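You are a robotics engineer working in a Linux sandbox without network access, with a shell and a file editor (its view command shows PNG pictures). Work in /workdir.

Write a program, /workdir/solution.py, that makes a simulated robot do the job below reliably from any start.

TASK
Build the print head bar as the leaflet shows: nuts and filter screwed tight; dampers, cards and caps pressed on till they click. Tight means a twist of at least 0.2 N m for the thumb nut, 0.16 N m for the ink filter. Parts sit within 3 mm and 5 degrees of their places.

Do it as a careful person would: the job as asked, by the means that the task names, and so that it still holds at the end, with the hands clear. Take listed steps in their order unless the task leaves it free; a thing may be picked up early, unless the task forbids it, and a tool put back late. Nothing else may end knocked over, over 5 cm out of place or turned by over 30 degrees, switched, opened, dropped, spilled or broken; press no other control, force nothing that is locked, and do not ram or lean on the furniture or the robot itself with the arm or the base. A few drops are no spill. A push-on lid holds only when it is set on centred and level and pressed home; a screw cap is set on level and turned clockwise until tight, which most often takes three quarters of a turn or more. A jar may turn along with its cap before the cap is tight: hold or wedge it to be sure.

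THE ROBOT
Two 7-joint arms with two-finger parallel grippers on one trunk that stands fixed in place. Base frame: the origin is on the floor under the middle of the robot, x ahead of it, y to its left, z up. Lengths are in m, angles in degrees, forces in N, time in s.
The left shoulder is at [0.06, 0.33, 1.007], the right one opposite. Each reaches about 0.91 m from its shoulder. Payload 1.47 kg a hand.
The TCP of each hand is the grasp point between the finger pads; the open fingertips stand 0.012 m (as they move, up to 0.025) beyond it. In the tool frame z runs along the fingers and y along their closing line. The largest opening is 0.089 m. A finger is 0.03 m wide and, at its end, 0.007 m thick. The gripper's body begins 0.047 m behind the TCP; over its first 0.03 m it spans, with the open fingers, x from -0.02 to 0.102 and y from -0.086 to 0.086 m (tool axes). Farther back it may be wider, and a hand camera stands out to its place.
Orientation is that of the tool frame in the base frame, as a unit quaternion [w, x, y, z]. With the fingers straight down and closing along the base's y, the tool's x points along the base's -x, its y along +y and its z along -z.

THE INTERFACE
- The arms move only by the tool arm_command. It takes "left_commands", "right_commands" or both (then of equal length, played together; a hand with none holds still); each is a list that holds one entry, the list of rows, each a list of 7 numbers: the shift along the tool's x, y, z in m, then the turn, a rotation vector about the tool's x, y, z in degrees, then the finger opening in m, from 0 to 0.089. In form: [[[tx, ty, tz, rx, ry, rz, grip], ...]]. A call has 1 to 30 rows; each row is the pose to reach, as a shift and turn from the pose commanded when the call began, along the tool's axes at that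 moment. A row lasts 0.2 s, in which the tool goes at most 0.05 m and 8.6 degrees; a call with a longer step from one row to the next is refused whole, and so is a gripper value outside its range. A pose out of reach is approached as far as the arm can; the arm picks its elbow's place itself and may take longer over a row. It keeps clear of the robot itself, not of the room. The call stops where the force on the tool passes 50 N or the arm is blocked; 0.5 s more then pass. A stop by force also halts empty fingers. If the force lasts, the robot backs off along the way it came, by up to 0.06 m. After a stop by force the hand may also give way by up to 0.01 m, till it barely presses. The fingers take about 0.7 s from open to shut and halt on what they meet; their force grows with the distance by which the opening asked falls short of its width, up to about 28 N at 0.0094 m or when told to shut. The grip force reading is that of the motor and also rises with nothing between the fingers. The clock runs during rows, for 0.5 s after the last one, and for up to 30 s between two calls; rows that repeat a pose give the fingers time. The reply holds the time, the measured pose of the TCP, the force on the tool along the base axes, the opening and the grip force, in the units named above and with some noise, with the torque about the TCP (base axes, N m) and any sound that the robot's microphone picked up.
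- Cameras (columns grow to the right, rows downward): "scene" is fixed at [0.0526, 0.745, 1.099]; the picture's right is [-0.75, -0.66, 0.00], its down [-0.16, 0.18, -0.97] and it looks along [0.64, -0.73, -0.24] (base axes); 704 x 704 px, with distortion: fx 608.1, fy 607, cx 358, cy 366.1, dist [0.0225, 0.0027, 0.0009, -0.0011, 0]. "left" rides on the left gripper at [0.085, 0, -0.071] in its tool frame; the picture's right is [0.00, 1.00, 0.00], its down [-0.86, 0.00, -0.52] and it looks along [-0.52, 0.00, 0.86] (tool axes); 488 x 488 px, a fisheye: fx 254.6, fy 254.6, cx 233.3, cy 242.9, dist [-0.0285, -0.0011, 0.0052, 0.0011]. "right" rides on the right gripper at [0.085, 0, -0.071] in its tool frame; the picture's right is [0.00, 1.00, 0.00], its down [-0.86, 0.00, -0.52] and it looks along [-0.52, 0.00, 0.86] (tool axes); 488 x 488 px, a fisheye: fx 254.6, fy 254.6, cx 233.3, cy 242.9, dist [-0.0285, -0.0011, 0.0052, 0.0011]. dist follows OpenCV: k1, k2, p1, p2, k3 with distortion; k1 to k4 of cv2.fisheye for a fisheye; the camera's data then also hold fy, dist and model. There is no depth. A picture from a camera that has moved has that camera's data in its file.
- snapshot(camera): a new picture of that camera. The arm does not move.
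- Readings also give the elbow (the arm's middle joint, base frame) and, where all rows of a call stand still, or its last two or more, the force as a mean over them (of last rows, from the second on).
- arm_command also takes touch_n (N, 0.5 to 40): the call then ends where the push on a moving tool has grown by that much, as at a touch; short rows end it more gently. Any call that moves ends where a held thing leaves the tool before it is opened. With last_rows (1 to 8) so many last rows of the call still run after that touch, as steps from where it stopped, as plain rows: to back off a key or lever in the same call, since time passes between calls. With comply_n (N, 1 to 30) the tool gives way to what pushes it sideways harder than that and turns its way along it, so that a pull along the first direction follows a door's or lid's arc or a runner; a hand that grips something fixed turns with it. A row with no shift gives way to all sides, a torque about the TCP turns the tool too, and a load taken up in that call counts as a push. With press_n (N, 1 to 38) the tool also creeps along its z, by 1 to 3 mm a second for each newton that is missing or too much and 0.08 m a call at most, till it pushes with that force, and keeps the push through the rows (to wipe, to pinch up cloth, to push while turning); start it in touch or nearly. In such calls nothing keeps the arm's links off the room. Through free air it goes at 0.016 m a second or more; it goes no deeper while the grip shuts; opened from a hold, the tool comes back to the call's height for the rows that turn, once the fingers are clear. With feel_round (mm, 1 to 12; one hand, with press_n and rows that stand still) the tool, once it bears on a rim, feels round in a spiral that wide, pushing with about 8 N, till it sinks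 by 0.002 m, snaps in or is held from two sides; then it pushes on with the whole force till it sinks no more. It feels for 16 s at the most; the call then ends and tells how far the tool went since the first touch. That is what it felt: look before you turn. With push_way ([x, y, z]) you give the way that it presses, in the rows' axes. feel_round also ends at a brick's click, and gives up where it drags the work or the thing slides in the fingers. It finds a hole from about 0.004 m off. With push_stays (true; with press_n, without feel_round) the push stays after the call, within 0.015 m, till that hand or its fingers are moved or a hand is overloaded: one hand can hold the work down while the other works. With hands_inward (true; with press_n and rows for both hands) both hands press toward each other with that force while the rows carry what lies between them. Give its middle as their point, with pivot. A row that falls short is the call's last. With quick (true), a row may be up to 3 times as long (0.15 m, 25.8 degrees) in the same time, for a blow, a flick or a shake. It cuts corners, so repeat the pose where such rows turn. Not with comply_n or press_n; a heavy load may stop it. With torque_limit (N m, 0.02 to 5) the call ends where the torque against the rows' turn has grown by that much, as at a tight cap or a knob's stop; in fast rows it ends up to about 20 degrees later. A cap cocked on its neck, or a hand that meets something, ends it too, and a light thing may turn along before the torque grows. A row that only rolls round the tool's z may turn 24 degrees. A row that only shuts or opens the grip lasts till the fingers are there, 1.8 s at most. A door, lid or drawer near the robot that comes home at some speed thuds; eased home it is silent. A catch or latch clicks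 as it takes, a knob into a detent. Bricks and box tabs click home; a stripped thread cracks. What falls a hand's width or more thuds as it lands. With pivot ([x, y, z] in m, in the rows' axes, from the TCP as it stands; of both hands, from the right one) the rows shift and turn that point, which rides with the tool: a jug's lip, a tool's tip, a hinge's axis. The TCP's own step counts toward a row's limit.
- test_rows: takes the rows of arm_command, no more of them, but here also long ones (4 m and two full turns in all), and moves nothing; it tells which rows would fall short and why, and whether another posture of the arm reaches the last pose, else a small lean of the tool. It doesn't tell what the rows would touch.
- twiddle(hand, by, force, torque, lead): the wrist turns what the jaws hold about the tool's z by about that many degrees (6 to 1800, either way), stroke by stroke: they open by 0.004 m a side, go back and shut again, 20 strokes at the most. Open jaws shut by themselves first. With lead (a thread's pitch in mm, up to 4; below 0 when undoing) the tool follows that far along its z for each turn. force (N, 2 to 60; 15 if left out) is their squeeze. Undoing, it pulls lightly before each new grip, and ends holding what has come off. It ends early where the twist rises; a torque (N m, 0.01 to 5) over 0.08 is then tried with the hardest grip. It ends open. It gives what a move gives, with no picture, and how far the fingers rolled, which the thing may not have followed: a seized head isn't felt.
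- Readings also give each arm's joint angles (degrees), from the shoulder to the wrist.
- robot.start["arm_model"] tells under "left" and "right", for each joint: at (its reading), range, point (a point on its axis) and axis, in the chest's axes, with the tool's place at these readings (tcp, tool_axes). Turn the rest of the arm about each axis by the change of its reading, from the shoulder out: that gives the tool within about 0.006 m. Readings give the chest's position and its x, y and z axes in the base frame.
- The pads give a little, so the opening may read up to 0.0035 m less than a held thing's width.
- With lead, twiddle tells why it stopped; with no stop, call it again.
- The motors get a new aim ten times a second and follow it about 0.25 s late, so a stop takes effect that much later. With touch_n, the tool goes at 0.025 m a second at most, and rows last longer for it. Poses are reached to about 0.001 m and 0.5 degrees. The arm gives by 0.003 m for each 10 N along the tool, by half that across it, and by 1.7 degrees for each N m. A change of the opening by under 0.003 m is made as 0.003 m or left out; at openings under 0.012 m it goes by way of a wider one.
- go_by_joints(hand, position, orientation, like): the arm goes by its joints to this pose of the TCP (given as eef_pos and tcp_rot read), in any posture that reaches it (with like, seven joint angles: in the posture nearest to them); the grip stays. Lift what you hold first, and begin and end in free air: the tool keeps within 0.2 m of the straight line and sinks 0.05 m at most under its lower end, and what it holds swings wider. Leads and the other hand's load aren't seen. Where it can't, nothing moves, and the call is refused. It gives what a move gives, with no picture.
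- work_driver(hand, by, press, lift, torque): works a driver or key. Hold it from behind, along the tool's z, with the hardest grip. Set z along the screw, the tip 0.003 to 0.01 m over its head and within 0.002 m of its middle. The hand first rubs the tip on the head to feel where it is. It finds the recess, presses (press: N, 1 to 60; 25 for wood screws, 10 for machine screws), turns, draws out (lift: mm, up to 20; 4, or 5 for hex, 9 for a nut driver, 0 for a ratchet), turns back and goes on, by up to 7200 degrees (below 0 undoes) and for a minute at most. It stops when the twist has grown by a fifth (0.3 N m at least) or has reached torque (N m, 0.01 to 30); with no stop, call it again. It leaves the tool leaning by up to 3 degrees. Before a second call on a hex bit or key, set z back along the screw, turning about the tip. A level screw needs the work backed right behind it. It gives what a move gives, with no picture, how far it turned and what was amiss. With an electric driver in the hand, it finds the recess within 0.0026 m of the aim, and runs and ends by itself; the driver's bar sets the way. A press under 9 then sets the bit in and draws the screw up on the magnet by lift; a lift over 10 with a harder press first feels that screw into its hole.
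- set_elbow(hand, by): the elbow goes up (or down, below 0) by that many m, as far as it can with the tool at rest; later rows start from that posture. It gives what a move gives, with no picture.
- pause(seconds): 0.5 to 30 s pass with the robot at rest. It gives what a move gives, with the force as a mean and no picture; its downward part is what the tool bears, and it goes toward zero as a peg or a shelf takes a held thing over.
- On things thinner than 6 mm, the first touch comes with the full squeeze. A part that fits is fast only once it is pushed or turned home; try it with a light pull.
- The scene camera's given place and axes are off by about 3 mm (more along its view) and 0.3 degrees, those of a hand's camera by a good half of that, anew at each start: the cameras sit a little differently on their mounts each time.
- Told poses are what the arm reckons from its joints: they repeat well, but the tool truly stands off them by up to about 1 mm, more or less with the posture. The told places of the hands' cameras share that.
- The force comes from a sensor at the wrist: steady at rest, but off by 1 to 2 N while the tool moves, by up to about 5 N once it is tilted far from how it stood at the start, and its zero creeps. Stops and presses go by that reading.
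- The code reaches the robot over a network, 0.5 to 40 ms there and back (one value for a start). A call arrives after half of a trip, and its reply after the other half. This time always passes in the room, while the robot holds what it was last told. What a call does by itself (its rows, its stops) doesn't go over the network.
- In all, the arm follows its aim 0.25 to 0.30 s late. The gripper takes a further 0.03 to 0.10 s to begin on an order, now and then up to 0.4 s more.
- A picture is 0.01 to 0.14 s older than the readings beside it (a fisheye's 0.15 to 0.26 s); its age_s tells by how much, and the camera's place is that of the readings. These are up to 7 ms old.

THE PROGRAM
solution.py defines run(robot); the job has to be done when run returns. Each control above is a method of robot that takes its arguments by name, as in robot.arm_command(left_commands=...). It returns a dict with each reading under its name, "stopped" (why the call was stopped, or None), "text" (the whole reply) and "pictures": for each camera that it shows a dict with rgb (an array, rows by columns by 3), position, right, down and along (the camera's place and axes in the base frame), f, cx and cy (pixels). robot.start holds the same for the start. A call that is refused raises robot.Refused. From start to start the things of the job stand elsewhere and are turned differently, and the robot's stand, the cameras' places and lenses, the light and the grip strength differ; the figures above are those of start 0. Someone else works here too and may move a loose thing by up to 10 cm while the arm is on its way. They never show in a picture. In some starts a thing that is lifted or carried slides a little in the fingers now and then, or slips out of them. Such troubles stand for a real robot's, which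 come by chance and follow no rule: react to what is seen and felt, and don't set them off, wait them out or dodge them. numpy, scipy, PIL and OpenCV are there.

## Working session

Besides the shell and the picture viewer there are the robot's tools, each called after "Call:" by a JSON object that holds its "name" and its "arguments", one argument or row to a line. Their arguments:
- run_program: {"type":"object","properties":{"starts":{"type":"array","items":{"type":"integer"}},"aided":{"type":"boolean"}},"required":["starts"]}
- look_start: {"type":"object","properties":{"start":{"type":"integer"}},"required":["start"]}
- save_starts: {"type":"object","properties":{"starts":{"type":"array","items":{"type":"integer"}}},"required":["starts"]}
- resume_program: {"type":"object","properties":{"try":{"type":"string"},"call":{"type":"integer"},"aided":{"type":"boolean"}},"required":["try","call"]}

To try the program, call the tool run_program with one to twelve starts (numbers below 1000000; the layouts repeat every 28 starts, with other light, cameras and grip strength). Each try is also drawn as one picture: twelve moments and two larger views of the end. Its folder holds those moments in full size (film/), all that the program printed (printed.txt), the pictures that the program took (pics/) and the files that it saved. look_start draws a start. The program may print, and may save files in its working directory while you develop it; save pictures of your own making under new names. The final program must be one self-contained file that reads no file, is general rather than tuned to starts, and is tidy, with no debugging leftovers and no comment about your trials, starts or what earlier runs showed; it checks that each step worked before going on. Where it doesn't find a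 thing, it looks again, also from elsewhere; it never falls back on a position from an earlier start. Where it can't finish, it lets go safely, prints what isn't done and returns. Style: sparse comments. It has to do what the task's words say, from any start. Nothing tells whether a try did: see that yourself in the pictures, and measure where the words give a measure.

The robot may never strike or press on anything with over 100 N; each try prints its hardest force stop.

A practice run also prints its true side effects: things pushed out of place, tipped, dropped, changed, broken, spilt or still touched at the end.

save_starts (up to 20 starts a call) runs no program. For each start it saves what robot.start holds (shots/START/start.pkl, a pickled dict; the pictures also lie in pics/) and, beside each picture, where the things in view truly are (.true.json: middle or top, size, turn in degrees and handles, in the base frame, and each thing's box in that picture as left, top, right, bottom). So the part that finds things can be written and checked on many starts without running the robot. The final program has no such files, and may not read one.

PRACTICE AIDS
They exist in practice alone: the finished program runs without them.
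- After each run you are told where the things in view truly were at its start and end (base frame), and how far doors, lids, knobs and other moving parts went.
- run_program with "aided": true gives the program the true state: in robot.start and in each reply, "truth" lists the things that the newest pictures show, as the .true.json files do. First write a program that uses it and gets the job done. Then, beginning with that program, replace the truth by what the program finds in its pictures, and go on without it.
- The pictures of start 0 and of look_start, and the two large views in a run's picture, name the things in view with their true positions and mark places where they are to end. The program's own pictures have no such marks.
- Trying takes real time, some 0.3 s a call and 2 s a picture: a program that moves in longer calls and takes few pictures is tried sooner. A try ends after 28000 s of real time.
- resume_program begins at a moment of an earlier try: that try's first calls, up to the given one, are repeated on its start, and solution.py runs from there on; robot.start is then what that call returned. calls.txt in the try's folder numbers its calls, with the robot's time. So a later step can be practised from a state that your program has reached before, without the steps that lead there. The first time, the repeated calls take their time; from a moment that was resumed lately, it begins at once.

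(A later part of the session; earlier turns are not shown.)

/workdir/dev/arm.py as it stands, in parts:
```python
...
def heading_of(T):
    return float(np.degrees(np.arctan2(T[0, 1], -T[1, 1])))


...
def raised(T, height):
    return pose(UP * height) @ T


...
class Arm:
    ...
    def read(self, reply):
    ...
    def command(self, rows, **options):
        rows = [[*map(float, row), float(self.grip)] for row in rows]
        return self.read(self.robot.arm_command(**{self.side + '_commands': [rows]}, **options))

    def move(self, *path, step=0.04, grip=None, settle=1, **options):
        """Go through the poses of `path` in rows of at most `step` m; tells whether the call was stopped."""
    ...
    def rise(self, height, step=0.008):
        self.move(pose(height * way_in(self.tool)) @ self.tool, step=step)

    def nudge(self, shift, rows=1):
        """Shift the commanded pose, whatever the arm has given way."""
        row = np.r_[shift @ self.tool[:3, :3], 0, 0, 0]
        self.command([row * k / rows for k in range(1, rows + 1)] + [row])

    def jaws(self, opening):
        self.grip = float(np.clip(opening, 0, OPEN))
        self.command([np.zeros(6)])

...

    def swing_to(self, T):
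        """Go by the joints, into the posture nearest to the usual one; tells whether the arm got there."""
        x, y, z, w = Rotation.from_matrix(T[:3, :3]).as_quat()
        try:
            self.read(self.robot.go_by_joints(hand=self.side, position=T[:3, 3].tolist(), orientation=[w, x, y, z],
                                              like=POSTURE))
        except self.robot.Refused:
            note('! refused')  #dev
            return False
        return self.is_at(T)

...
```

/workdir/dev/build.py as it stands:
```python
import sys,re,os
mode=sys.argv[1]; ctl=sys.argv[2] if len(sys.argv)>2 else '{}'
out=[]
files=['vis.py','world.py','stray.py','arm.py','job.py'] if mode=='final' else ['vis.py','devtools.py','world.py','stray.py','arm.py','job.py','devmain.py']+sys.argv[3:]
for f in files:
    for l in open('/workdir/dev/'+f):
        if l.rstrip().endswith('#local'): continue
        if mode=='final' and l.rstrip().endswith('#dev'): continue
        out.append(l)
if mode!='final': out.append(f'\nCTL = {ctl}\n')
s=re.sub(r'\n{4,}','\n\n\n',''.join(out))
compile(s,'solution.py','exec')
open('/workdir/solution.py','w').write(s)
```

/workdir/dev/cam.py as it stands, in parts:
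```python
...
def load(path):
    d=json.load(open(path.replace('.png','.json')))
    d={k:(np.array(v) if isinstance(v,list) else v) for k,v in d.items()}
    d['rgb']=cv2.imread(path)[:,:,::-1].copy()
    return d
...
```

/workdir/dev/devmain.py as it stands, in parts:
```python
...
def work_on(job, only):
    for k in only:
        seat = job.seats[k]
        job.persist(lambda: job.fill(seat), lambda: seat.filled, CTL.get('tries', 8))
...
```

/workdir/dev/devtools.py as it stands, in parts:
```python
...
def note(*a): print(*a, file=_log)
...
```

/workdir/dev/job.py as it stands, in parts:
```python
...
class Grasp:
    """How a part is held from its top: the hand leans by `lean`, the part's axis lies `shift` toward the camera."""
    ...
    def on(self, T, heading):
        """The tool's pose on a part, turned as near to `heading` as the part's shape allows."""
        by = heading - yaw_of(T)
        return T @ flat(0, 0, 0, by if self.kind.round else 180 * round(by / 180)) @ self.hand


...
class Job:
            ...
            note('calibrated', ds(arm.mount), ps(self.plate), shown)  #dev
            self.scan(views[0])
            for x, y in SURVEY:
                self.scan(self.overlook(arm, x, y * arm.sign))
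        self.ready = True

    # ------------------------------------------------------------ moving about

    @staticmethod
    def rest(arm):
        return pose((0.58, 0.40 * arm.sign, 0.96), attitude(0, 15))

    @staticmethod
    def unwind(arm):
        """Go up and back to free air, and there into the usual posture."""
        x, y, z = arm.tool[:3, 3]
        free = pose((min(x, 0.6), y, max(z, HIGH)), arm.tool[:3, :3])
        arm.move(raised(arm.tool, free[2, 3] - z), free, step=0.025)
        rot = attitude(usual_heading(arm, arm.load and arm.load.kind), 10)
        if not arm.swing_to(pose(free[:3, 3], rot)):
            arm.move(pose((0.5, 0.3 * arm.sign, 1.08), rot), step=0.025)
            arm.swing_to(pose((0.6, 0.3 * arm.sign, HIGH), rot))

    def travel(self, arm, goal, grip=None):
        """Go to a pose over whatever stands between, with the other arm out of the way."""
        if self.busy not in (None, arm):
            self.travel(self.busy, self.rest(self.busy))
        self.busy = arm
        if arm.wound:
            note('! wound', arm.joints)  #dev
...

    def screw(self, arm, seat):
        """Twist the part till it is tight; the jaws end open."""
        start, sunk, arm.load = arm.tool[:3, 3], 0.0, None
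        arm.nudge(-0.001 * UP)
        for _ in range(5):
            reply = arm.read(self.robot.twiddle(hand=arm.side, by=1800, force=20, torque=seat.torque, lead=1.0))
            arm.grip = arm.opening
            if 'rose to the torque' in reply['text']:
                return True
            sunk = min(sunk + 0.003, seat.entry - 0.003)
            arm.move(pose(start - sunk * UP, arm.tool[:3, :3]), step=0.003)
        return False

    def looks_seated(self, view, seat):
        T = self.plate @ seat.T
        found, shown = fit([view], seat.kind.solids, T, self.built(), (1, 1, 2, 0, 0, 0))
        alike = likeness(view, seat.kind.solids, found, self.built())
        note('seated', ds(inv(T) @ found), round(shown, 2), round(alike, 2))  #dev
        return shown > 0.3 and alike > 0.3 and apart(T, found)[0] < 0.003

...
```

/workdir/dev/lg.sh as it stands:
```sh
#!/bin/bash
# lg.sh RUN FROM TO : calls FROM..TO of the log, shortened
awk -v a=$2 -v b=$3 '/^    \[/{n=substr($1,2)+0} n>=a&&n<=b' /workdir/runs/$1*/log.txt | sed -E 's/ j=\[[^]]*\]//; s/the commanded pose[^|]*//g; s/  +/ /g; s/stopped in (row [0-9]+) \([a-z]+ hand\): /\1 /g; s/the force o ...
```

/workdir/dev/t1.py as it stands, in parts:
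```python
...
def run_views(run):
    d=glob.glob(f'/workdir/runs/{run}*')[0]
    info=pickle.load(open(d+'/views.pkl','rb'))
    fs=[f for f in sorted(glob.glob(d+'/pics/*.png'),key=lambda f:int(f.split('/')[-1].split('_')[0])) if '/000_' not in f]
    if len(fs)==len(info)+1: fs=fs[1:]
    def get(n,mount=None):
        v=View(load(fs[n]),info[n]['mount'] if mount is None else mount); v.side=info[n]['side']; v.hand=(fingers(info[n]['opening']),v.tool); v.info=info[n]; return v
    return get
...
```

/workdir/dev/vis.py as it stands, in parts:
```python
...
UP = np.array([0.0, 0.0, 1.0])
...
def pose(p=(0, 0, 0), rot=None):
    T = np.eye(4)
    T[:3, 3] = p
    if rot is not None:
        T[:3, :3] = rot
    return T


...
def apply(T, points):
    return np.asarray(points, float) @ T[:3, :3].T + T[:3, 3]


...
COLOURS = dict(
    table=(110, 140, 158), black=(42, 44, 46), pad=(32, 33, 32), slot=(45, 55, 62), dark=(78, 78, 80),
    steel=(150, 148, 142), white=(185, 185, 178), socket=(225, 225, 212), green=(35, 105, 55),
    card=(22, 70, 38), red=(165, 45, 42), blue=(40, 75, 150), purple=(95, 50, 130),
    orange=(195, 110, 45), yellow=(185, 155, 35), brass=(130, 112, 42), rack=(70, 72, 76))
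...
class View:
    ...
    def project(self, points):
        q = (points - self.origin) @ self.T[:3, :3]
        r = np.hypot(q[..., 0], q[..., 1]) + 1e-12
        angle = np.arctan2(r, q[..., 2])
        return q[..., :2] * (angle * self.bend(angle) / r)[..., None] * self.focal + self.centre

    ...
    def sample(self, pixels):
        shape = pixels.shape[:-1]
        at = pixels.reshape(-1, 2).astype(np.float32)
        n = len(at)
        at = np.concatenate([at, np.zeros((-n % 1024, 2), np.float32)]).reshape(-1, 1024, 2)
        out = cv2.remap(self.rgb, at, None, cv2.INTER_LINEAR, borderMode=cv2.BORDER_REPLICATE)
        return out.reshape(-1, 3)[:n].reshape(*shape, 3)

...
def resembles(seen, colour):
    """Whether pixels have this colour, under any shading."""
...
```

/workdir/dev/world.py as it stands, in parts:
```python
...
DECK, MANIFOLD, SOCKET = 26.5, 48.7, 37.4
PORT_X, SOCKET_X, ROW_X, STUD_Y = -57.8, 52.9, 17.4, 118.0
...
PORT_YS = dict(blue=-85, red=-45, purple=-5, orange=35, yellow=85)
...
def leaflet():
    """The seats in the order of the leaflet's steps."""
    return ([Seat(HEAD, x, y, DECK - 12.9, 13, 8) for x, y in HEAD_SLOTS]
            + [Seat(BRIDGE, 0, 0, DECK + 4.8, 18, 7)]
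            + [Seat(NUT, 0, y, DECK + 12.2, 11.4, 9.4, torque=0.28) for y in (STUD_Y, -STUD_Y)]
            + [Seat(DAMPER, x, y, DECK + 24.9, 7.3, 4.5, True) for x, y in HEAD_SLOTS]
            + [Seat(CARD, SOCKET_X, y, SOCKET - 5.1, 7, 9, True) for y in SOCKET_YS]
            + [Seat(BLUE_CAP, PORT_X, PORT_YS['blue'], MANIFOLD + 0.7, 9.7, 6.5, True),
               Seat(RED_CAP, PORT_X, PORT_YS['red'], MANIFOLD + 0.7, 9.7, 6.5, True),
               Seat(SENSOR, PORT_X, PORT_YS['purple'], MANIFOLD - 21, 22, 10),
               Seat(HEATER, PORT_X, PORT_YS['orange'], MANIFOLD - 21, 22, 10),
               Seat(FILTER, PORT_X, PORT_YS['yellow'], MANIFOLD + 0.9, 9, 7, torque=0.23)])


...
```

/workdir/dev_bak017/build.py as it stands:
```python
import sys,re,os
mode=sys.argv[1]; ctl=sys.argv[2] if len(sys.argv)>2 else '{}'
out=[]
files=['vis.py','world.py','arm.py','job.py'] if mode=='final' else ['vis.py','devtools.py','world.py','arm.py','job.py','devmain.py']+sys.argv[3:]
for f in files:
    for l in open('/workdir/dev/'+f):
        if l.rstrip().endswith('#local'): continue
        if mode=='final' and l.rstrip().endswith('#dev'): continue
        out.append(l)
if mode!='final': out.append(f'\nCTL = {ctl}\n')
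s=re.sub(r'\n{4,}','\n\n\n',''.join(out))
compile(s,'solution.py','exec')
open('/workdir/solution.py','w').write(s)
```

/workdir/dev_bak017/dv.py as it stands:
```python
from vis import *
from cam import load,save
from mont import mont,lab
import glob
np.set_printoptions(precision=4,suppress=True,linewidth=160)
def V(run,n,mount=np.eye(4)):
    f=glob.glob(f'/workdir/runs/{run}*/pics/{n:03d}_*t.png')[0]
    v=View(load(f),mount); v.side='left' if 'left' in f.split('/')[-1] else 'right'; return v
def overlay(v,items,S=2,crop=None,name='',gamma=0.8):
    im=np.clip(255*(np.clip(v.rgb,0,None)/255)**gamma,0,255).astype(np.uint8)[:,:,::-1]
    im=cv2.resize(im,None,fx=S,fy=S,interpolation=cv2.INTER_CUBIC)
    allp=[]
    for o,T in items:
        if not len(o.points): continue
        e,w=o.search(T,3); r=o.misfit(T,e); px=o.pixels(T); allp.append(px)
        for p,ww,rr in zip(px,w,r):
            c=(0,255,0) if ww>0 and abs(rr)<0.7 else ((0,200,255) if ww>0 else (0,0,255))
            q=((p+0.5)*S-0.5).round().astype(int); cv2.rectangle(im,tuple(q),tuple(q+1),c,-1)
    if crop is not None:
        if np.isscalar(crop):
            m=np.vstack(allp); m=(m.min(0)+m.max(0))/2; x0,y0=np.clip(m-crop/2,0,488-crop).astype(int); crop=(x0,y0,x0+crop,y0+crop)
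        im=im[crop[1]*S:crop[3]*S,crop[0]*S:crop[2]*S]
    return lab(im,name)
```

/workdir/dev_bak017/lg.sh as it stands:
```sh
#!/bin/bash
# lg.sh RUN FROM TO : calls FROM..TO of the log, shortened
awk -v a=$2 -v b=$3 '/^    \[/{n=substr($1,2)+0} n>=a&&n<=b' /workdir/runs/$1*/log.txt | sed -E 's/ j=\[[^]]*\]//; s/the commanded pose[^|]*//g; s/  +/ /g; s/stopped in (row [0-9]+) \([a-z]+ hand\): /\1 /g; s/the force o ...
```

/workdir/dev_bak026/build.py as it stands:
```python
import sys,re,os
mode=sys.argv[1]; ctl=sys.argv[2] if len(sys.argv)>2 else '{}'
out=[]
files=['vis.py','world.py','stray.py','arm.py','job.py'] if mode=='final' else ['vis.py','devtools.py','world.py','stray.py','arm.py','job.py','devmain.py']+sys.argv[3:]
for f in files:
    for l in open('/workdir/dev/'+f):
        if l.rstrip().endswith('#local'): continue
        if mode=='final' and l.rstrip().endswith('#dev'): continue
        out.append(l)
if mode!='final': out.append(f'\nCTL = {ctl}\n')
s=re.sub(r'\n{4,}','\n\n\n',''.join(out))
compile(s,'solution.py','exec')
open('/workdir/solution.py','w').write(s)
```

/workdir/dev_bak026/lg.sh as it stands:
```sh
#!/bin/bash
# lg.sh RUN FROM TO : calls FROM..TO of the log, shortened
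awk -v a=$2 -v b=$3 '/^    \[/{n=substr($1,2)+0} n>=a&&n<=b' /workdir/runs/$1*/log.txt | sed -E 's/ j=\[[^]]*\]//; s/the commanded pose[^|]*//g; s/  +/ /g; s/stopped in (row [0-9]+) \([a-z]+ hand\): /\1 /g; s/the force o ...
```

```bash
cd /workdir/dev; grep '^!' ../runs/031_start300/log.txt; grep 'fingers rolled' ../runs/031_start300/log.txt | grep -o 'fingers rolled.*' | cut -c1-60
```

```text
! ink filter 0.1:-0.01 0.0:0.22 -0.9:0.23 -1.5:0.26 -2.1:0.24 -3.0:0.21 -3.6:0.23 -3.4:0.07 -3.3:-0.21 -2.5:-0.20 -1.9:-0.18 -1.1:-0.21 -0.3:-0.18 0.5:-0.18 1.1:-0.17 1.8:-0.17 2.5:-0.16 3.3:-0.12 4.0:-0.15 4.8:-0.18 5.2:-0.16 6.2:-0.12 6.5:-0.17
! thumb nut 0.0:-0.07 -0.3:0.10 -1.1:0.13 -1.9:0.18 -2.3:0.10 -3.2:0.09 -3.9:0.11 -3.8:-0.09 -3.3:-0.04 -2.3:-0.08 -1.9:-0.06 -0.9:-0.06 -0.5:-0.08 0.2:-0.12 0.9:-0.12 1.8:-0.13 2.3:-0.10 3.2:-0.04 3.7:-0.09 4.4:-0.09 5.3:-0.06 5.7:-0.11 6.9:-0.04
! thumb nut 0.0:-0.04 -0.2:0.12 -1.0:0.12 -1.4:0.17 -2.4:0.13 -3.2:0.16 -3.7:0.11 -3.6:-0.07 -3.1:-0.12 -2.3:-0.11 -1.8:-0.05 -1.0:-0.07 -0.6:-0.06 0.6:-0.10 1.0:-0.05 1.7:-0.04 2.6:-0.06 3.2:-0.06 4.2:-0.09 4.8:-0.11 5.2:-0.07 6.3:-0.03 6.7:-0.05
fingers rolled: 1050.0 | strokes: 8 | stopped: the twist at 
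```

```bash
cd /workdir/dev; cat > hk3.py <<'E'
def torque_test(job, st):
    for k, arm in ((5, job.arms[0]), (6, job.arms[1])):
        seat = job.seats[k]; kind = seat.kind
        here = raised(Grasp(kind).on(job.plate @ seat.T, 60), 0.000)
        job.travel(arm, raised(here, 0.04), kind.width + 0.012)
        arm.move(here, step=0.003, touch_n=6)
        M = lambda: arm.read(job.robot.pause(seconds=0.5))[arm.side + '_wrist_torque'][2]
        free = np.mean([M() for _ in range(4)]); arm.jaws(0); out = []; h0 = heading_of(arm.tool)
        for d in [0] + [3] * 36:
            arm.command([np.r_[0, 0, 0, 0, 0, d]] * 2)
            m = np.mean([M() for _ in range(2)]) - free
            out.append(f'{heading_of(arm.tool) - h0:.0f}:{m:.2f}')
            if m > 0.42: break
        note('!', kind.name, round(free, 2), ' '.join(out))
        arm.jaws(kind.width + 0.012); arm.rise(0.04)
    raise _Stop
E
python3 build.py dev "dict(resume=('029_start300',563),hook='torque_test')" hk3.py; ./lg.sh 029_start300 150 166 330 | grep -E 'rolled|final' | sed -E 's/the twist at the wrist rose to the torque asked for//g' | head -5
```

```text
final height 7.0
 [161] t=345.2 l p=[689.7 117.2 826.4] F=[-0.2 0.1 -0.2] M=[0.01, -0.03, -0.02] w=38.0 g=0.0 fingers rolled: 1090.0 | strokes: 7
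 [163] t=405.7 l p=[689.1 116.6 824.7] F=[-0.1 -0.2 -0.3] M=[0.03, -0.02, -0.01] w=38.0 g=0.0 fingers rolled: 900.0 | strokes: 6
 [165] t=438.6 l p=[689.4 116.9 821.4] F=[-0.4 -0.1 -0.5] M=[0.03, -0.05, -0.02] w=38.0 g=0.0  fingers rolled: 183.0 | strokes: 4 | stopped: 
```

Call:
{"name": "resume_program", "arguments": {
  "try": "029_start300",
  "call": 563
}}

```text
start 300: the program ran to its end; ended at 1439 s after 245 calls; force stops 0; side effects: none; picture: runs/032_start300/film.png
truly, at the start (base frame, m): print head middle [0.686, 0.396, 0.768], turned -84.0 degrees; print head middle [0.693, 0.33, 0.768], turned -84.0 degrees; print head middle [0.699, 0.265, 0.768], turned -84.0 degrees; print head middle [0.705, 0.199, 0.768], turned -84.0 degrees; clamp bridge middle [0.543, -0.006, 0.757], turned -91.0 degrees; ink heater middle [0.564, -0.236, 0.768], turned -75.0 degrees; level sensor middle [0.579, -0.29, 0.766], turned -75.0 degrees; ink damper middle [0.547, 0.402, 0.752], turned -108.0 degrees; ink damper middle [0.622, 0.367, 0.752], turned -76.0 degrees; ink damper middle [0.509, 0.272, 0.752], turned -73.0 degrees; ink damper middle [0.529, 0.155, 0.752], turned -85.0 degrees; thumb nut middle [0.518, 0.317, 0.755], turned -67.0 degrees; thumb nut middle [0.59, 0.179, 0.755], turned -79.0 degrees; driver card middle [0.723, -0.194, 0.77], turned -89.0 degrees; driver card middle [0.724, -0.242, 0.77], turned -89.0 degrees; driver card middle [0.724, -0.29, 0.77], turned -89.0 degrees
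truly, at the end (base frame, m): print head middle [0.672, 0.021, 0.776], turned -90.0 degrees; print head middle [0.672, -0.067, 0.776], turned -90.0 degrees; print head middle [0.707, 0.066, 0.776], turned -90.0 degrees; print head middle [0.707, -0.022, 0.776], turned -91.0 degrees; clamp bridge middle [0.69, -0.001, 0.789], turned -90.0 degrees; ink heater middle [0.631, 0.035, 0.79], turned -75.0 degrees; level sensor middle [0.632, -0.005, 0.788], turned -76.0 degrees; ink damper middle [0.672, 0.021, 0.805], turned -108.0 degrees; ink damper middle [0.672, -0.067, 0.805], turned -76.0 degrees; ink damper middle [0.707, 0.066, 0.805], turned -74.0 degrees; ink damper middle [0.707, -0.022, 0.805], turned -84.0 degrees; thumb nut middle [0.69, -0.118, 0.795], turned -99.0 degrees; thumb nut middle [0.69, 0.118, 0.795], turned -111.0 degrees; driver card middle [0.743, 0.066, 0.795], turned -90.0 degrees; driver card middle [0.743, 0.022, 0.795], turned -90.0 degrees; driver card middle [0.743, -0.022, 0.795], turned -90.0 degrees
unfilled [19]
```

```bash
cd /workdir/dev; grep '^!' ../runs/032_start300/log.txt; python3 - <<'E'
import re,glob
for d in sorted(glob.glob('/workdir/runs/029*')):
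    print(d[-3:], [ (l.split('rolled: ')[1].split(' |')[0], l.split('strokes: ')[1].split()[0]) for l in open(d+'/log.txt') if 'rose to the torque' in l], end='; ')
E
```

```text
! thumb nut -0.02 0:0.05 -3:0.10 -6:0.11 -9:0.10 -12:0.04 -15:0.04 -18:0.08 -21:0.13 -24:0.13 -27:0.18 -30:0.12 -33:0.14 -36:0.10 -39:0.06 -42:0.08 -45:0.14 -48:0.15 -50:0.10 -54:0.12 -57:0.14 -60:0.05 -63:0.01 -66:0.07 -69:0.12 -72:0.23 -74:0.20 -78:0.14 -81:0.07 -84:-0.01 -87:0.05 -90:0.04 -93:0.17 -96:0.20 -99:0.17 -102:0.14 -105:0.16 -108:0.13
! thumb nut 0.0 0:-0.04 -3:0.09 -6:0.14 -9:0.11 -12:0.23 -15:0.14 -18:0.12 -21:0.11 -24:0.09 -27:0.04 -30:0.11 -33:0.07 -36:0.19 -39:0.15 -42:0.13 -45:0.15 -48:0.04 -51:0.09 -54:0.16 -57:0.13 -60:0.21 -63:0.15 -66:0.09 -69:0.13 -72:0.13 -75:0.11 -78:0.11 -81:0.20 -84:0.14 -87:0.18 -90:0.13 -93:0.05 -96:0.09 -99:-0.02 -102:0.12 -105:0.14 -108:0.19
300 [('183.0', '4'), ('246.0', '5'), ('1050.0', '8')]; 301 [('182.0', '4'), ('230.0', '4'), ('1048.0', '8')]; 302 [('182.0', '4'), ('232.0', '5'), ('1049.0', '8')]; 303 [('182.0', '4'), ('231.0', '5'), ('1048.0', '8')]; 304 [('189.0', '4'), ('242.0', '4'), ('1050.0', '8')]; 305 [('182.0', '4'), ('232.0', '4'), ('1049.0', '8')]; 306 [('182.0', '4'), ('231.0', '4'), ('10.0', '2')]; 307 [('183.0', '5'), ('238.0', '4'), ('1050.0', '8')]; 308 [('183.0', '4'), ('233.0', '4'), ('1051.0', '8')]; 309 [('183.0', '4'), ('233.0', '4'), ('1061.0', '8')]; 310 [('182.0', '5'), ('436.0', '8'), ('1049.0', '8')]; 311 [('182.0', '4'), ('237.0', '4'), ('1048.0', '8')]; 
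```

```bash
cd /workdir/dev
grep -n 'STATE\|==== seat [56]' ../runs/029_start300/log.txt | sed -n '14,22p'; python3 -c "
import json,glob
f=sorted(glob.glob('/workdir/shots/0/pics/*.true.json'))[0]; d=json.load(open(f)); d=d if isinstance(d,list) else d.get('things',d); print([x for x in d if 'nut' in str(x)][:1])"
cat > hk3.py <<'E'
def torque_test(job, st):
    arm, seat = job.arms[0], job.seats[5]; kind = seat.kind
    def yaw():
        r = job.robot.snapshot(camera=arm.side)
        t = [x for x in r.get('truth', []) if 'nut' in str(x.get('name', x))]
        at = (job.plate @ seat.T)[:2, 3]
        t = min(t, key=lambda x: np.linalg.norm(np.array(x['middle'][:2]) - at)) if t else None
        return t and f"{[v for k, v in t.items() if 'turn' in k][0]}/z{t['middle'][2]}"
    work_on(job, [5])
    here = Grasp(kind).on(job.plate @ seat.T, 40)
    job.travel(arm, raised(here, 0.04), kind.width + 0.012)
    arm.move(here, step=0.003, touch_n=6)
    note('! after twiddle', yaw())
    arm.jaws(0)
    def go(limit, per_row, n):
        h0 = heading_of(arm.tool)
        r = arm.command([np.r_[0, 0, 0, 0, 0, per_row * k] for k in range(1, n + 1)], **dict(torque_limit=limit) if limit else {})
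        note('! limit', limit, 'row', per_row, 'hand', round(heading_of(arm.tool) - h0, 1), 'stop' if r['stopped'] else '-', 'M', r['left_wrist_torque'][2], 'w', r['left_opening'], 'nut', yaw())
    def relax():
        arm.jaws(kind.width + 0.01); arm.move(here, step=0.003); arm.jaws(0)
    for limit in (0.12, 0.16, 0.2, 0.25, 0.3, 0.4):
        go(limit, 1.0, 25); relax()
    go(0, -2, 25); relax(); go(0, -2, 10); relax()
    for limit in (0.06, 0.09, 0.12, 0.16, 0.2, 0.25, 0.3, 0.4):
        go(limit, 1.0, 30); relax()
    raise _Stop
E
```

```text
248:==== seat 6 thumb nut t=445.2
249:  STATE 170
268:==== seat 6 thumb nut t=471.3
269:  STATE 184
290:  STATE 199
310:  STATE 214
330:  STATE 228
351:  STATE 243
371:  STATE 257
[{'name': 'thumb nut', 'centre': [0.547, 0.322, 0.755], 'size': [0.025, 0.025, 0.03], 'yaw': -76.0, 'tilt': 0, 'foot_top_z': [0.74, 0.769], 'box': [269, 235, 284, 251]}]
```

```bash
cd /workdir/dev; python3 - <<'E'
s=open('hk3.py').read()
s=s.replace("x['middle'][:2]","x['centre'][:2]").replace("""f"{[v for k, v in t.items() if 'turn' in k][0]}/z{t['middle'][2]}\"""","""f"{t['yaw']}\"""").replace("    work_on(job, [5])\n","")
open('hk3.py','w').write(s)
E
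grep -n 'yaw\b' hk3.py | head -3; python3 build.py dev "dict(resume=('029_start300',170),hook='torque_test')" hk3.py
```

```text
3:    def yaw():
8:        return t and f"{t['yaw']}"
12:    note('! after twiddle', yaw())
```

Call:
{"name": "resume_program", "arguments": {
  "try": "029_start300",
  "call": 170,
  "aided": true
}}

```text
start 300: the program ran to its end; ended at 573 s after 86 calls; force stops 0; side effects: hb nut1 is still touched; picture: runs/033_start300/film.png
truly, at the start (base frame, m): print head middle [0.686, 0.396, 0.768], turned -84.0 degrees; print head middle [0.693, 0.33, 0.768], turned -84.0 degrees; print head middle [0.699, 0.265, 0.768], turned -84.0 degrees; print head middle [0.705, 0.199, 0.768], turned -84.0 degrees; clamp bridge middle [0.543, -0.006, 0.757], turned -91.0 degrees; ink heater middle [0.564, -0.236, 0.768], turned -75.0 degrees; level sensor middle [0.579, -0.29, 0.766], turned -75.0 degrees; ink damper middle [0.547, 0.402, 0.752], turned -108.0 degrees; ink damper middle [0.622, 0.367, 0.752], turned -76.0 degrees; ink damper middle [0.509, 0.272, 0.752], turned -73.0 degrees; ink damper middle [0.529, 0.155, 0.752], turned -85.0 degrees; thumb nut middle [0.518, 0.317, 0.755], turned -67.0 degrees; thumb nut middle [0.59, 0.179, 0.755], turned -79.0 degrees; driver card middle [0.723, -0.194, 0.77], turned -89.0 degrees; driver card middle [0.724, -0.242, 0.77], turned -89.0 degrees; driver card middle [0.724, -0.29, 0.77], turned -89.0 degrees
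truly, at the end (base frame, m): print head middle [0.672, 0.022, 0.776], turned -90.0 degrees; print head middle [0.672, -0.067, 0.776], turned -90.0 degrees; print head middle [0.707, 0.066, 0.776], turned -90.0 degrees; print head middle [0.707, -0.022, 0.776], turned -90.0 degrees; clamp bridge middle [0.69, -0.001, 0.789], turned -90.0 degrees; ink heater middle [0.564, -0.236, 0.768], turned -75.0 degrees; level sensor middle [0.579, -0.29, 0.766], turned -75.0 degrees; ink damper middle [0.547, 0.402, 0.752], turned -108.0 degrees; ink damper middle [0.622, 0.367, 0.752], turned -76.0 degrees; ink damper middle [0.509, 0.272, 0.752], turned -73.0 degrees; ink damper middle [0.529, 0.155, 0.752], turned -85.0 degrees; thumb nut middle [0.518, 0.317, 0.755], turned -67.0 degrees; thumb nut middle [0.69, 0.118, 0.795], turned -103.0 degrees; driver card middle [0.723, -0.194, 0.77], turned -89.0 degrees; driver card middle [0.724, -0.242, 0.77], turned -89.0 degrees; driver card middle [0.724, -0.29, 0.77], turned -89.0 degrees
unfilled [6, 7, 8, 9, 10, 11, 12, 13, 14, 15, 16, 17, 18, 19]
```

```bash
cd /workdir/dev; grep '^!' ../runs/033_start300/log.txt
```

```text
! after twiddle -104.0
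! limit 0.12 row 1.0 hand -0.4 stop M -0.12 w 0.0252 nut -104.0
! limit 0.16 row 1.0 hand -0.2 stop M -0.1 w 0.0252 nut -104.0
! limit 0.2 row 1.0 hand -0.5 stop M -0.15 w 0.0252 nut -104.0
! limit 0.25 row 1.0 hand -0.6 stop M -0.09 w 0.0252 nut -104.0
! limit 0.3 row 1.0 hand -0.6 stop M -0.06 w 0.0252 nut -104.0
! limit 0.4 row 1.0 hand -24.7 - M 0.25 w 0.0248 nut -106.0
! limit 0 row -2 hand 50.1 - M -0.03 w 0.0252 nut -61.0
! limit 0 row -2 hand 19.9 - M -0.04 w 0.0248 nut -41.0
! limit 0.06 row 1.0 hand -30.0 - M 0.03 w 0.0252 nut -71.0
! limit 0.09 row 1.0 hand -11.2 stop M -0.06 w 0.0252 nut -81.0
! limit 0.12 row 1.0 hand -4.7 stop M -0.08 w 0.0252 nut -86.0
! limit 0.16 row 1.0 hand -5.3 stop M -0.11 w 0.0248 nut -91.0
! limit 0.2 row 1.0 hand -8.2 stop M -0.15 w 0.0248 nut -93.0
! limit 0.25 row 1.0 hand -12.9 stop M -0.01 w 0.0248 nut -97.0
! limit 0.3 row 1.0 hand -17.6 stop M -0.18 w 0.0252 nut -99.0
! limit 0.4 row 1.0 hand -29.6 - M 0.26 w 0.0252 nut -103.0
```

```bash
cd /workdir/dev
python3 - <<'E'
import re,glob
for d in sorted(glob.glob('/workdir/runs/02[3579]*')+glob.glob('/workdir/runs/030*')):
    L=open(d+'/log.txt').read()
    g=[float(x) for x in re.findall(r'w=4[45]\.\d g=(\S+)',L)]
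    g=sorted(x for x in g if x>10)
    tw=[(l.split('rolled: ')[1].split('.')[0]+'/'+l.split('strokes: ')[1].split()[0]) for l in L.split('\n') if 'rose to the torque' in l]
    if g: print(d.split('start')[1], g[len(g)//2], ' '.join(tw), end=' | ')
E
```

```text
13 27.7 183/4 246/5 1049/8 | 20 28.1  | 25 27.7 182/4 238/4 | 202 27.8 182/4 205/4 | 206 27.8 196/5 243/4 | 401 27.7  | 404 27.8  | 406 26.7 183/4 214/4 | 
```

```bash
cd /workdir/dev; python3 - <<'E'
import re,glob
for d in sorted(glob.glob('/workdir/runs/02[3579]*')+glob.glob('/workdir/runs/030*')):
    L=open(d+'/log.txt').read()
    g=sorted(float(g) for w,g in re.findall(r'w=(\S+) g=(\S+)',L) if float(w)>10 and float(g)>12)
    tw=[(l.split('rolled: ')[1].split('.')[0]+'/'+l.split('strokes: ')[1].split()[0]) for l in L.split('\n') if 'rose to the torque' in l]
    if g: print(d.split('start')[1], g[len(g)//2], ' '.join(tw[:2]), end=' | ')
E
```

```text
13 27.9 183/4 246/5 | 14 27.8  | 15 27.9 182/4 230/5 | 16 27.8 184/4 208/5 | 19 25.9  | 20 27.9  | 21 27.8  | 22 27.9 1058/8 | 23 26.8 182/4 245/4 | 24 27.9 1028/8 | 25 27.8 182/4 238/4 | 26 23.9 1049/8 | 200 27.7  | 201 27.8  | 202 27.8 182/4 205/4 | 203 27.8  | 204 27.8  | 205 27.6  | 206 27.9 196/5 243/4 | 207 27.9  | 300 27.9 183/4 246/5 | 301 27.8 182/4 230/4 | 302 27.9 182/4 232/5 | 303 27.9 182/4 231/5 | 304 23.9 189/4 242/4 | 305 27.9 182/4 232/4 | 306 27.9 182/4 231/4 | 307 21.9 183/5 238/4 | 308 27.9 183/4 233/4 | 309 27.9 183/4 233/4 | 310 27.9 182/5 436/8 | 311 25.9 182/4 237/4 | 400 27.7  | 401 27.8  | 402 27.9 211/4 241/4 | 403 26.9 1050/8 | 404 27.8  | 405 27.7  | 406 26.9 183/4 214/4 | 407 27.9 1049/8 | 
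```

```bash
cd /workdir/dev; python3 - <<'E'
import re,glob,collections
for d in sorted(glob.glob('/workdir/runs/029*')):
    L=open(d+'/log.txt').read()
    C=collections.defaultdict(list)
    for w,g in re.findall(r'w=(\S+) g=(\S+)',L):
        if float(w)>10 and float(g)>12: C[round(float(w)/3)*3].append(float(g))
    print(d[-3:], {w:round(sorted(v)[len(v)//2]) for w,v in sorted(C.items()) if len(v)>5})
E
```

```text
300 {15: 28, 18: 28, 24: 28, 30: 28, 36: 28, 45: 28}
301 {12: 28, 15: 28, 18: 28, 24: 28, 30: 28, 36: 28, 45: 28}
302 {15: 28, 18: 28, 24: 28, 30: 28, 36: 28, 45: 28}
303 {15: 28, 18: 28, 24: 28, 30: 28, 36: 28, 45: 28}
304 {15: 24, 18: 24, 24: 24, 30: 24, 36: 24, 45: 24}
305 {15: 28, 18: 28, 24: 28, 30: 28, 36: 28, 45: 28}
306 {15: 28, 18: 28, 24: 28, 30: 28, 36: 28, 45: 28}
307 {15: 22, 18: 22, 24: 22, 30: 22, 36: 22, 45: 22}
308 {15: 28, 18: 28, 24: 28, 30: 28, 36: 28, 45: 28, 51: 28}
309 {15: 28, 18: 28, 24: 28, 30: 28, 36: 28, 45: 28}
310 {15: 28, 18: 28, 24: 28, 30: 28, 36: 28, 45: 28}
311 {15: 26, 18: 26, 24: 26, 30: 26, 36: 26, 45: 26, 51: 26}
```

```bash
cd /workdir/dev; python3 - <<'E'
s=open('job.py').read()
old=s[s.index('    def screw(self'):s.index('    def looks_seated')]
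new='''    @staticmethod
    def screw(arm, seat):
        """Twist the part till it is tight, and then firmer for a margin; the jaws end open."""
        start, sunk, arm.load = arm.tool[:3, 3], 0.0, None
        arm.nudge(-0.001 * UP)
        for _ in range(5):
            if arm.twiddle(1800, 1.2 * seat.torque):
                arm.twiddle(300, 1.7 * seat.torque)
                return True
            sunk = min(sunk + 0.003, seat.entry - 0.003)
            arm.move(pose(start - sunk * UP, arm.tool[:3, :3]), step=0.003)
        return False

'''
s=s.replace(old,new); open('job.py','w').write(s)
s=open('arm.py').read()
s=s.replace('''    def swing_to(self, T):''','''    def twiddle(self, by, torque):
        """Twist what is between the jaws clockwise; tells whether the twist rose to `torque`."""
        reply = self.read(self.robot.twiddle(hand=self.side, by=by, force=20, torque=torque, lead=1.0))
        self.grip = self.opening
        return 'rose to the torque' in reply['text']

    def swing_to(self, T):''')
open('arm.py','w').write(s)
s=open('world.py').read()
s=s.replace('torque=0.28','torque=0.2').replace('torque=0.23','torque=0.16'); open('world.py','w').write(s)
E
python3 build.py dev "dict(only=[0,1,2,3,4,5,6,19])"
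```

```text
(no output)
```

Call:
{"name": "run_program", "arguments": {
  "starts": [304,307,26,310]
}}

```text
start 304: the program ran to its end; ended at 848 s after 257 calls; force stops 0; side effects: none; picture: runs/034_start304/film.png
truly, at the start (base frame, m): print head middle [0.77, 0.438, 0.768], turned -105.0 degrees; print head middle [0.753, 0.374, 0.768], turned -105.0 degrees; print head middle [0.736, 0.31, 0.768], turned -105.0 degrees; print head middle [0.719, 0.246, 0.768], turned -105.0 degrees; clamp bridge middle [0.568, 0.048, 0.757], turned -86.0 degrees; ink heater middle [0.52, -0.214, 0.768], turned -93.0 degrees; level sensor middle [0.518, -0.27, 0.766], turned -93.0 degrees; ink damper middle [0.519, 0.274, 0.752], turned -105.0 degrees; ink damper middle [0.655, 0.31, 0.752], turned -108.0 degrees; ink damper middle [0.6, 0.238, 0.752], turned -80.0 degrees; ink damper middle [0.642, 0.183, 0.752], turned -66.0 degrees; thumb nut middle [0.59, 0.35, 0.755], turned -83.0 degrees; thumb nut middle [0.581, 0.29, 0.755], turned -86.0 degrees; driver card middle [0.777, -0.187, 0.77], turned -106.0 degrees; driver card middle [0.763, -0.233, 0.77], turned -106.0 degrees; driver card middle [0.75, -0.279, 0.77], turned -106.0 degrees
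truly, at the end (base frame, m): print head middle [0.672, 0.022, 0.776], turned -90.0 degrees; print head middle [0.672, -0.066, 0.776], turned -90.0 degrees; print head middle [0.707, 0.066, 0.776], turned -90.0 degrees; print head middle [0.707, -0.022, 0.776], turned -90.0 degrees; clamp bridge middle [0.689, -0.001, 0.789], turned -90.0 degrees; ink heater middle [0.52, -0.214, 0.768], turned -93.0 degrees; level sensor middle [0.518, -0.27, 0.766], turned -93.0 degrees; ink damper middle [0.519, 0.274, 0.752], turned -105.0 degrees; ink damper middle [0.655, 0.31, 0.752], turned -108.0 degrees; ink damper middle [0.6, 0.238, 0.752], turned -80.0 degrees; ink damper middle [0.642, 0.183, 0.752], turned -66.0 degrees; thumb nut middle [0.689, -0.118, 0.795], turned -109.0 degrees; thumb nut middle [0.689, 0.118, 0.795], turned -111.0 degrees; driver card middle [0.777, -0.187, 0.77], turned -106.0 degrees; driver card middle [0.763, -0.233, 0.77], turned -106.0 degrees; driver card middle [0.75, -0.279, 0.77], turned -106.0 degrees
unfilled [7, 8, 9, 10, 11, 12, 13, 14, 15, 16, 17, 18]

start 307: the program ran to its end; ended at 849 s after 258 calls; force stops 0; side effects: none; picture: runs/034_start307/film.png
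truly, at the start (base frame, m): print head middle [0.753, 0.405, 0.768], turned -87.0 degrees; print head middle [0.757, 0.34, 0.768], turned -87.0 degrees; print head middle [0.761, 0.274, 0.768], turned -87.0 degrees; print head middle [0.765, 0.208, 0.768], turned -87.0 degrees; clamp bridge middle [0.562, 0.018, 0.757], turned -103.0 degrees; ink heater middle [0.536, -0.282, 0.768], turned -71.0 degrees; level sensor middle [0.555, -0.335, 0.766], turned -71.0 degrees; ink damper middle [0.632, 0.413, 0.752], turned -97.0 degrees; ink damper middle [0.658, 0.377, 0.752], turned -97.0 degrees; ink damper middle [0.687, 0.245, 0.752], turned -57.0 degrees; ink damper middle [0.641, 0.197, 0.752], turned -123.0 degrees; thumb nut middle [0.539, 0.339, 0.755], turned -57.0 degrees; thumb nut middle [0.579, 0.251, 0.755], turned -80.0 degrees; driver card middle [0.736, -0.176, 0.77], turned -90.0 degrees; driver card middle [0.737, -0.224, 0.77], turned -90.0 degrees; driver card middle [0.737, -0.272, 0.77], turned -90.0 degrees
truly, at the end (base frame, m): print head middle [0.672, 0.022, 0.776], turned -90.0 degrees; print head middle [0.671, -0.066, 0.776], turned -90.0 degrees; print head middle [0.707, 0.066, 0.776], turned -90.0 degrees; print head middle [0.707, -0.022, 0.776], turned -90.0 degrees; clamp bridge middle [0.689, 0.0, 0.789], turned -90.0 degrees; ink heater middle [0.536, -0.282, 0.768], turned -71.0 degrees; level sensor middle [0.555, -0.335, 0.766], turned -71.0 degrees; ink damper middle [0.632, 0.413, 0.752], turned -97.0 degrees; ink damper middle [0.658, 0.377, 0.752], turned -97.0 degrees; ink damper middle [0.687, 0.245, 0.752], turned -57.0 degrees; ink damper middle [0.641, 0.197, 0.752], turned -123.0 degrees; thumb nut middle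 [0.689, -0.118, 0.795], turned -85.0 degrees; thumb nut middle [0.689, 0.118, 0.795], turned -105.0 degrees; driver card middle [0.736, -0.176, 0.77], turned -90.0 degrees; driver card middle [0.737, -0.224, 0.77], turned -90.0 degrees; driver card middle [0.737, -0.272, 0.77], turned -90.0 degrees
unfilled [7, 8, 9, 10, 11, 12, 13, 14, 15, 16, 17, 18]

start 26: the program ran to its end; ended at 874 s after 258 calls; force stops 0; side effects: none; picture: runs/034_start26/film.png
truly, at the start (base frame, m): print head middle [0.79, 0.43, 0.768], turned -109.0 degrees; print head middle [0.768, 0.367, 0.768], turned -109.0 degrees; print head middle [0.746, 0.305, 0.768], turned -109.0 degrees; print head middle [0.725, 0.243, 0.768], turned -109.0 degrees; clamp bridge middle [0.547, -0.008, 0.757], turned -79.0 degrees; ink heater middle [0.569, -0.238, 0.768], turned -80.0 degrees; level sensor middle [0.579, -0.294, 0.766], turned -80.0 degrees; ink damper middle [0.526, 0.346, 0.752], turned -112.0 degrees; ink damper middle [0.635, 0.348, 0.752], turned -96.0 degrees; ink damper middle [0.625, 0.172, 0.752], turned -107.0 degrees; ink damper middle [0.661, 0.182, 0.752], turned -55.0 degrees; thumb nut middle [0.585, 0.345, 0.755], turned -119.0 degrees; thumb nut middle [0.56, 0.23, 0.755], turned -74.0 degrees; driver card middle [0.699, -0.219, 0.77], turned -80.0 degrees; driver card middle [0.708, -0.266, 0.77], turned -80.0 degrees; driver card middle [0.716, -0.314, 0.77], turned -80.0 degrees
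truly, at the end (base frame, m): print head middle [0.671, 0.022, 0.776], turned -89.0 degrees; print head middle [0.671, -0.066, 0.776], turned -90.0 degrees; print head middle [0.706, 0.066, 0.776], turned -89.0 degrees; print head middle [0.707, -0.022, 0.776], turned -90.0 degrees; clamp bridge middle [0.689, 0.001, 0.789], turned -90.0 degrees; ink heater middle [0.569, -0.238, 0.768], turned -80.0 degrees; level sensor middle [0.579, -0.294, 0.766], turned -80.0 degrees; ink damper middle [0.526, 0.346, 0.752], turned -112.0 degrees; ink damper middle [0.635, 0.348, 0.752], turned -96.0 degrees; ink damper middle [0.625, 0.172, 0.752], turned -107.0 degrees; ink damper middle [0.661, 0.182, 0.752], turned -55.0 degrees; thumb nut middle [0.689, -0.118, 0.795], turned -148.0 degrees; thumb nut middle [0.689, 0.118, 0.795], turned -101.0 degrees; driver card middle [0.699, -0.219, 0.77], turned -80.0 degrees; driver card middle [0.708, -0.266, 0.77], turned -80.0 degrees; driver card middle [0.716, -0.314, 0.77], turned -80.0 degrees
unfilled [7, 8, 9, 10, 11, 12, 13, 14, 15, 16, 17, 18]

start 310: the program ran to its end; ended at 883 s after 265 calls; force stops 0; side effects: none; picture: runs/034_start310/film.png
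truly, at the start (base frame, m): print head middle [0.736, 0.424, 0.768], turned -95.0 degrees; print head middle [0.729, 0.358, 0.768], turned -95.0 degrees; print head middle [0.723, 0.293, 0.768], turned -95.0 degrees; print head middle [0.717, 0.227, 0.768], turned -95.0 degrees; clamp bridge middle [0.523, -0.037, 0.757], turned -91.0 degrees; ink heater middle [0.534, -0.283, 0.768], turned -95.0 degrees; level sensor middle [0.529, -0.339, 0.766], turned -95.0 degrees; ink damper middle [0.583, 0.424, 0.752], turned -59.0 degrees; ink damper middle [0.521, 0.285, 0.752], turned -57.0 degrees; ink damper middle [0.707, 0.166, 0.752], turned -91.0 degrees; ink damper middle [0.606, 0.201, 0.752], turned -116.0 degrees; thumb nut middle [0.527, 0.353, 0.755], turned -90.0 degrees; thumb nut middle [0.539, 0.243, 0.755], turned -100.0 degrees; driver card middle [0.712, -0.266, 0.77], turned -59.0 degrees; driver card middle [0.736, -0.308, 0.77], turned -59.0 degrees; driver card middle [0.761, -0.349, 0.77], turned -59.0 degrees
truly, at the end (base frame, m): print head middle [0.671, 0.021, 0.776], turned -90.0 degrees; print head middle [0.672, -0.067, 0.776], turned -90.0 degrees; print head middle [0.707, 0.066, 0.776], turned -90.0 degrees; print head middle [0.707, -0.022, 0.776], turned -89.0 degrees; clamp bridge middle [0.689, 0.0, 0.789], turned -90.0 degrees; ink heater middle [0.534, -0.283, 0.768], turned -95.0 degrees; level sensor middle [0.529, -0.339, 0.766], turned -95.0 degrees; ink damper middle [0.583, 0.424, 0.752], turned -59.0 degrees; ink damper middle [0.521, 0.285, 0.752], turned -57.0 degrees; ink damper middle [0.707, 0.166, 0.752], turned -91.0 degrees; ink damper middle [0.606, 0.201, 0.752], turned -116.0 degrees; thumb nut middle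 [0.689, -0.118, 0.795], turned -116.0 degrees; thumb nut middle [0.689, 0.118, 0.795], turned -126.0 degrees; driver card middle [0.712, -0.266, 0.77], turned -59.0 degrees; driver card middle [0.736, -0.308, 0.77], turned -59.0 degrees; driver card middle [0.761, -0.349, 0.77], turned -59.0 degrees
unfilled [7, 8, 9, 10, 11, 12, 13, 14, 15, 16, 17, 18]
```

```bash
cd /workdir/dev; for d in ../runs/034*; do echo -n "${d: -3}: "; grep 'fingers rolled' $d/log.txt | sed -E 's/.*rolled: ([0-9-]+)\.0 \| strokes: ([0-9]+)( \| stopped: (.*))?/\1\/\2 \4/; s/the twist at the wrist rose to the torque asked for/T/' | tr '\n' ';' | cut -c1-400; echo; done
```

```text
t26: 1090/7 ;900/6 ;182/4 T;199/4 T;1050/7 ;900/6 ;220/4 T;300/5 ;1049/8 T;1/2 T;

304: 1090/7 ;900/6 ;182/4 T;300/3 ;1050/7 ;900/6 ;242/4 T;300/3 ;1049/8 T;1/2 T;

307: 1090/7 ;900/6 ;183/4 T;41/2 T;1050/7 ;900/6 ;220/4 T;300/5 ;1050/8 T;1/2 T;

310: 1090/7 ;900/6 ;183/4 T;268/4 T;1050/7 ;900/6 ;232/4 T;180/4 T;1049/8 T;1/2 T;
```

```bash
cd /workdir/dev; python3 - <<'E'
from t1 import *
import glob,os,pickle,re
seen={}
for d in sorted(glob.glob('/workdir/runs/0[23]*'))[::-1]:
    n=int(d.split('start')[1]); L=n%28
    if L in seen or not os.path.exists(d+'/views.pkl'): continue
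    V=pickle.load(open(d+'/views.pkl','rb'))
    if not V or V[0]['call']>20: continue
    try:
        st=pickle.load(open(d+'/states.pkl','rb')); plate=st[min(st)]['plate']
        v=run_views(os.path.basename(d))(1)
    except Exception as e: continue
    ok=[]
    for c in ('blue','red','purple','orange'):
        a=np.arange(12)*np.pi/6
        P=np.c_[PORT_X+8.7*np.cos(a),PORT_YS[c]+8.7*np.sin(a),np.full(12,MANIFOLD)]/1000
        ok.append(resembles(v.sample(v.project(apply(plate,P))),COLOURS[c]).mean())
    seen[L]=min(ok)
print({k:round(float(x),1) for k,x in sorted(seen.items())}, 'missing', [k for k in range(28) if k not in seen])
E
```

```text
{0: 1.0, 1: 0.5, 2: 0.7, 3: 1.0, 4: 0.7, 5: 0.8, 6: 0.9, 7: 0.7, 8: 1.0, 9: 0.6, 10: 1.0, 11: 0.3, 12: 1.0, 13: 1.0, 14: 0.8, 15: 1.0, 16: 0.7, 19: 0.6, 20: 1.0, 21: 0.7, 22: 0.5, 23: 1.0, 24: 1.0, 25: 1.0, 26: 1.0, 27: 1.0} missing [17, 18]
```

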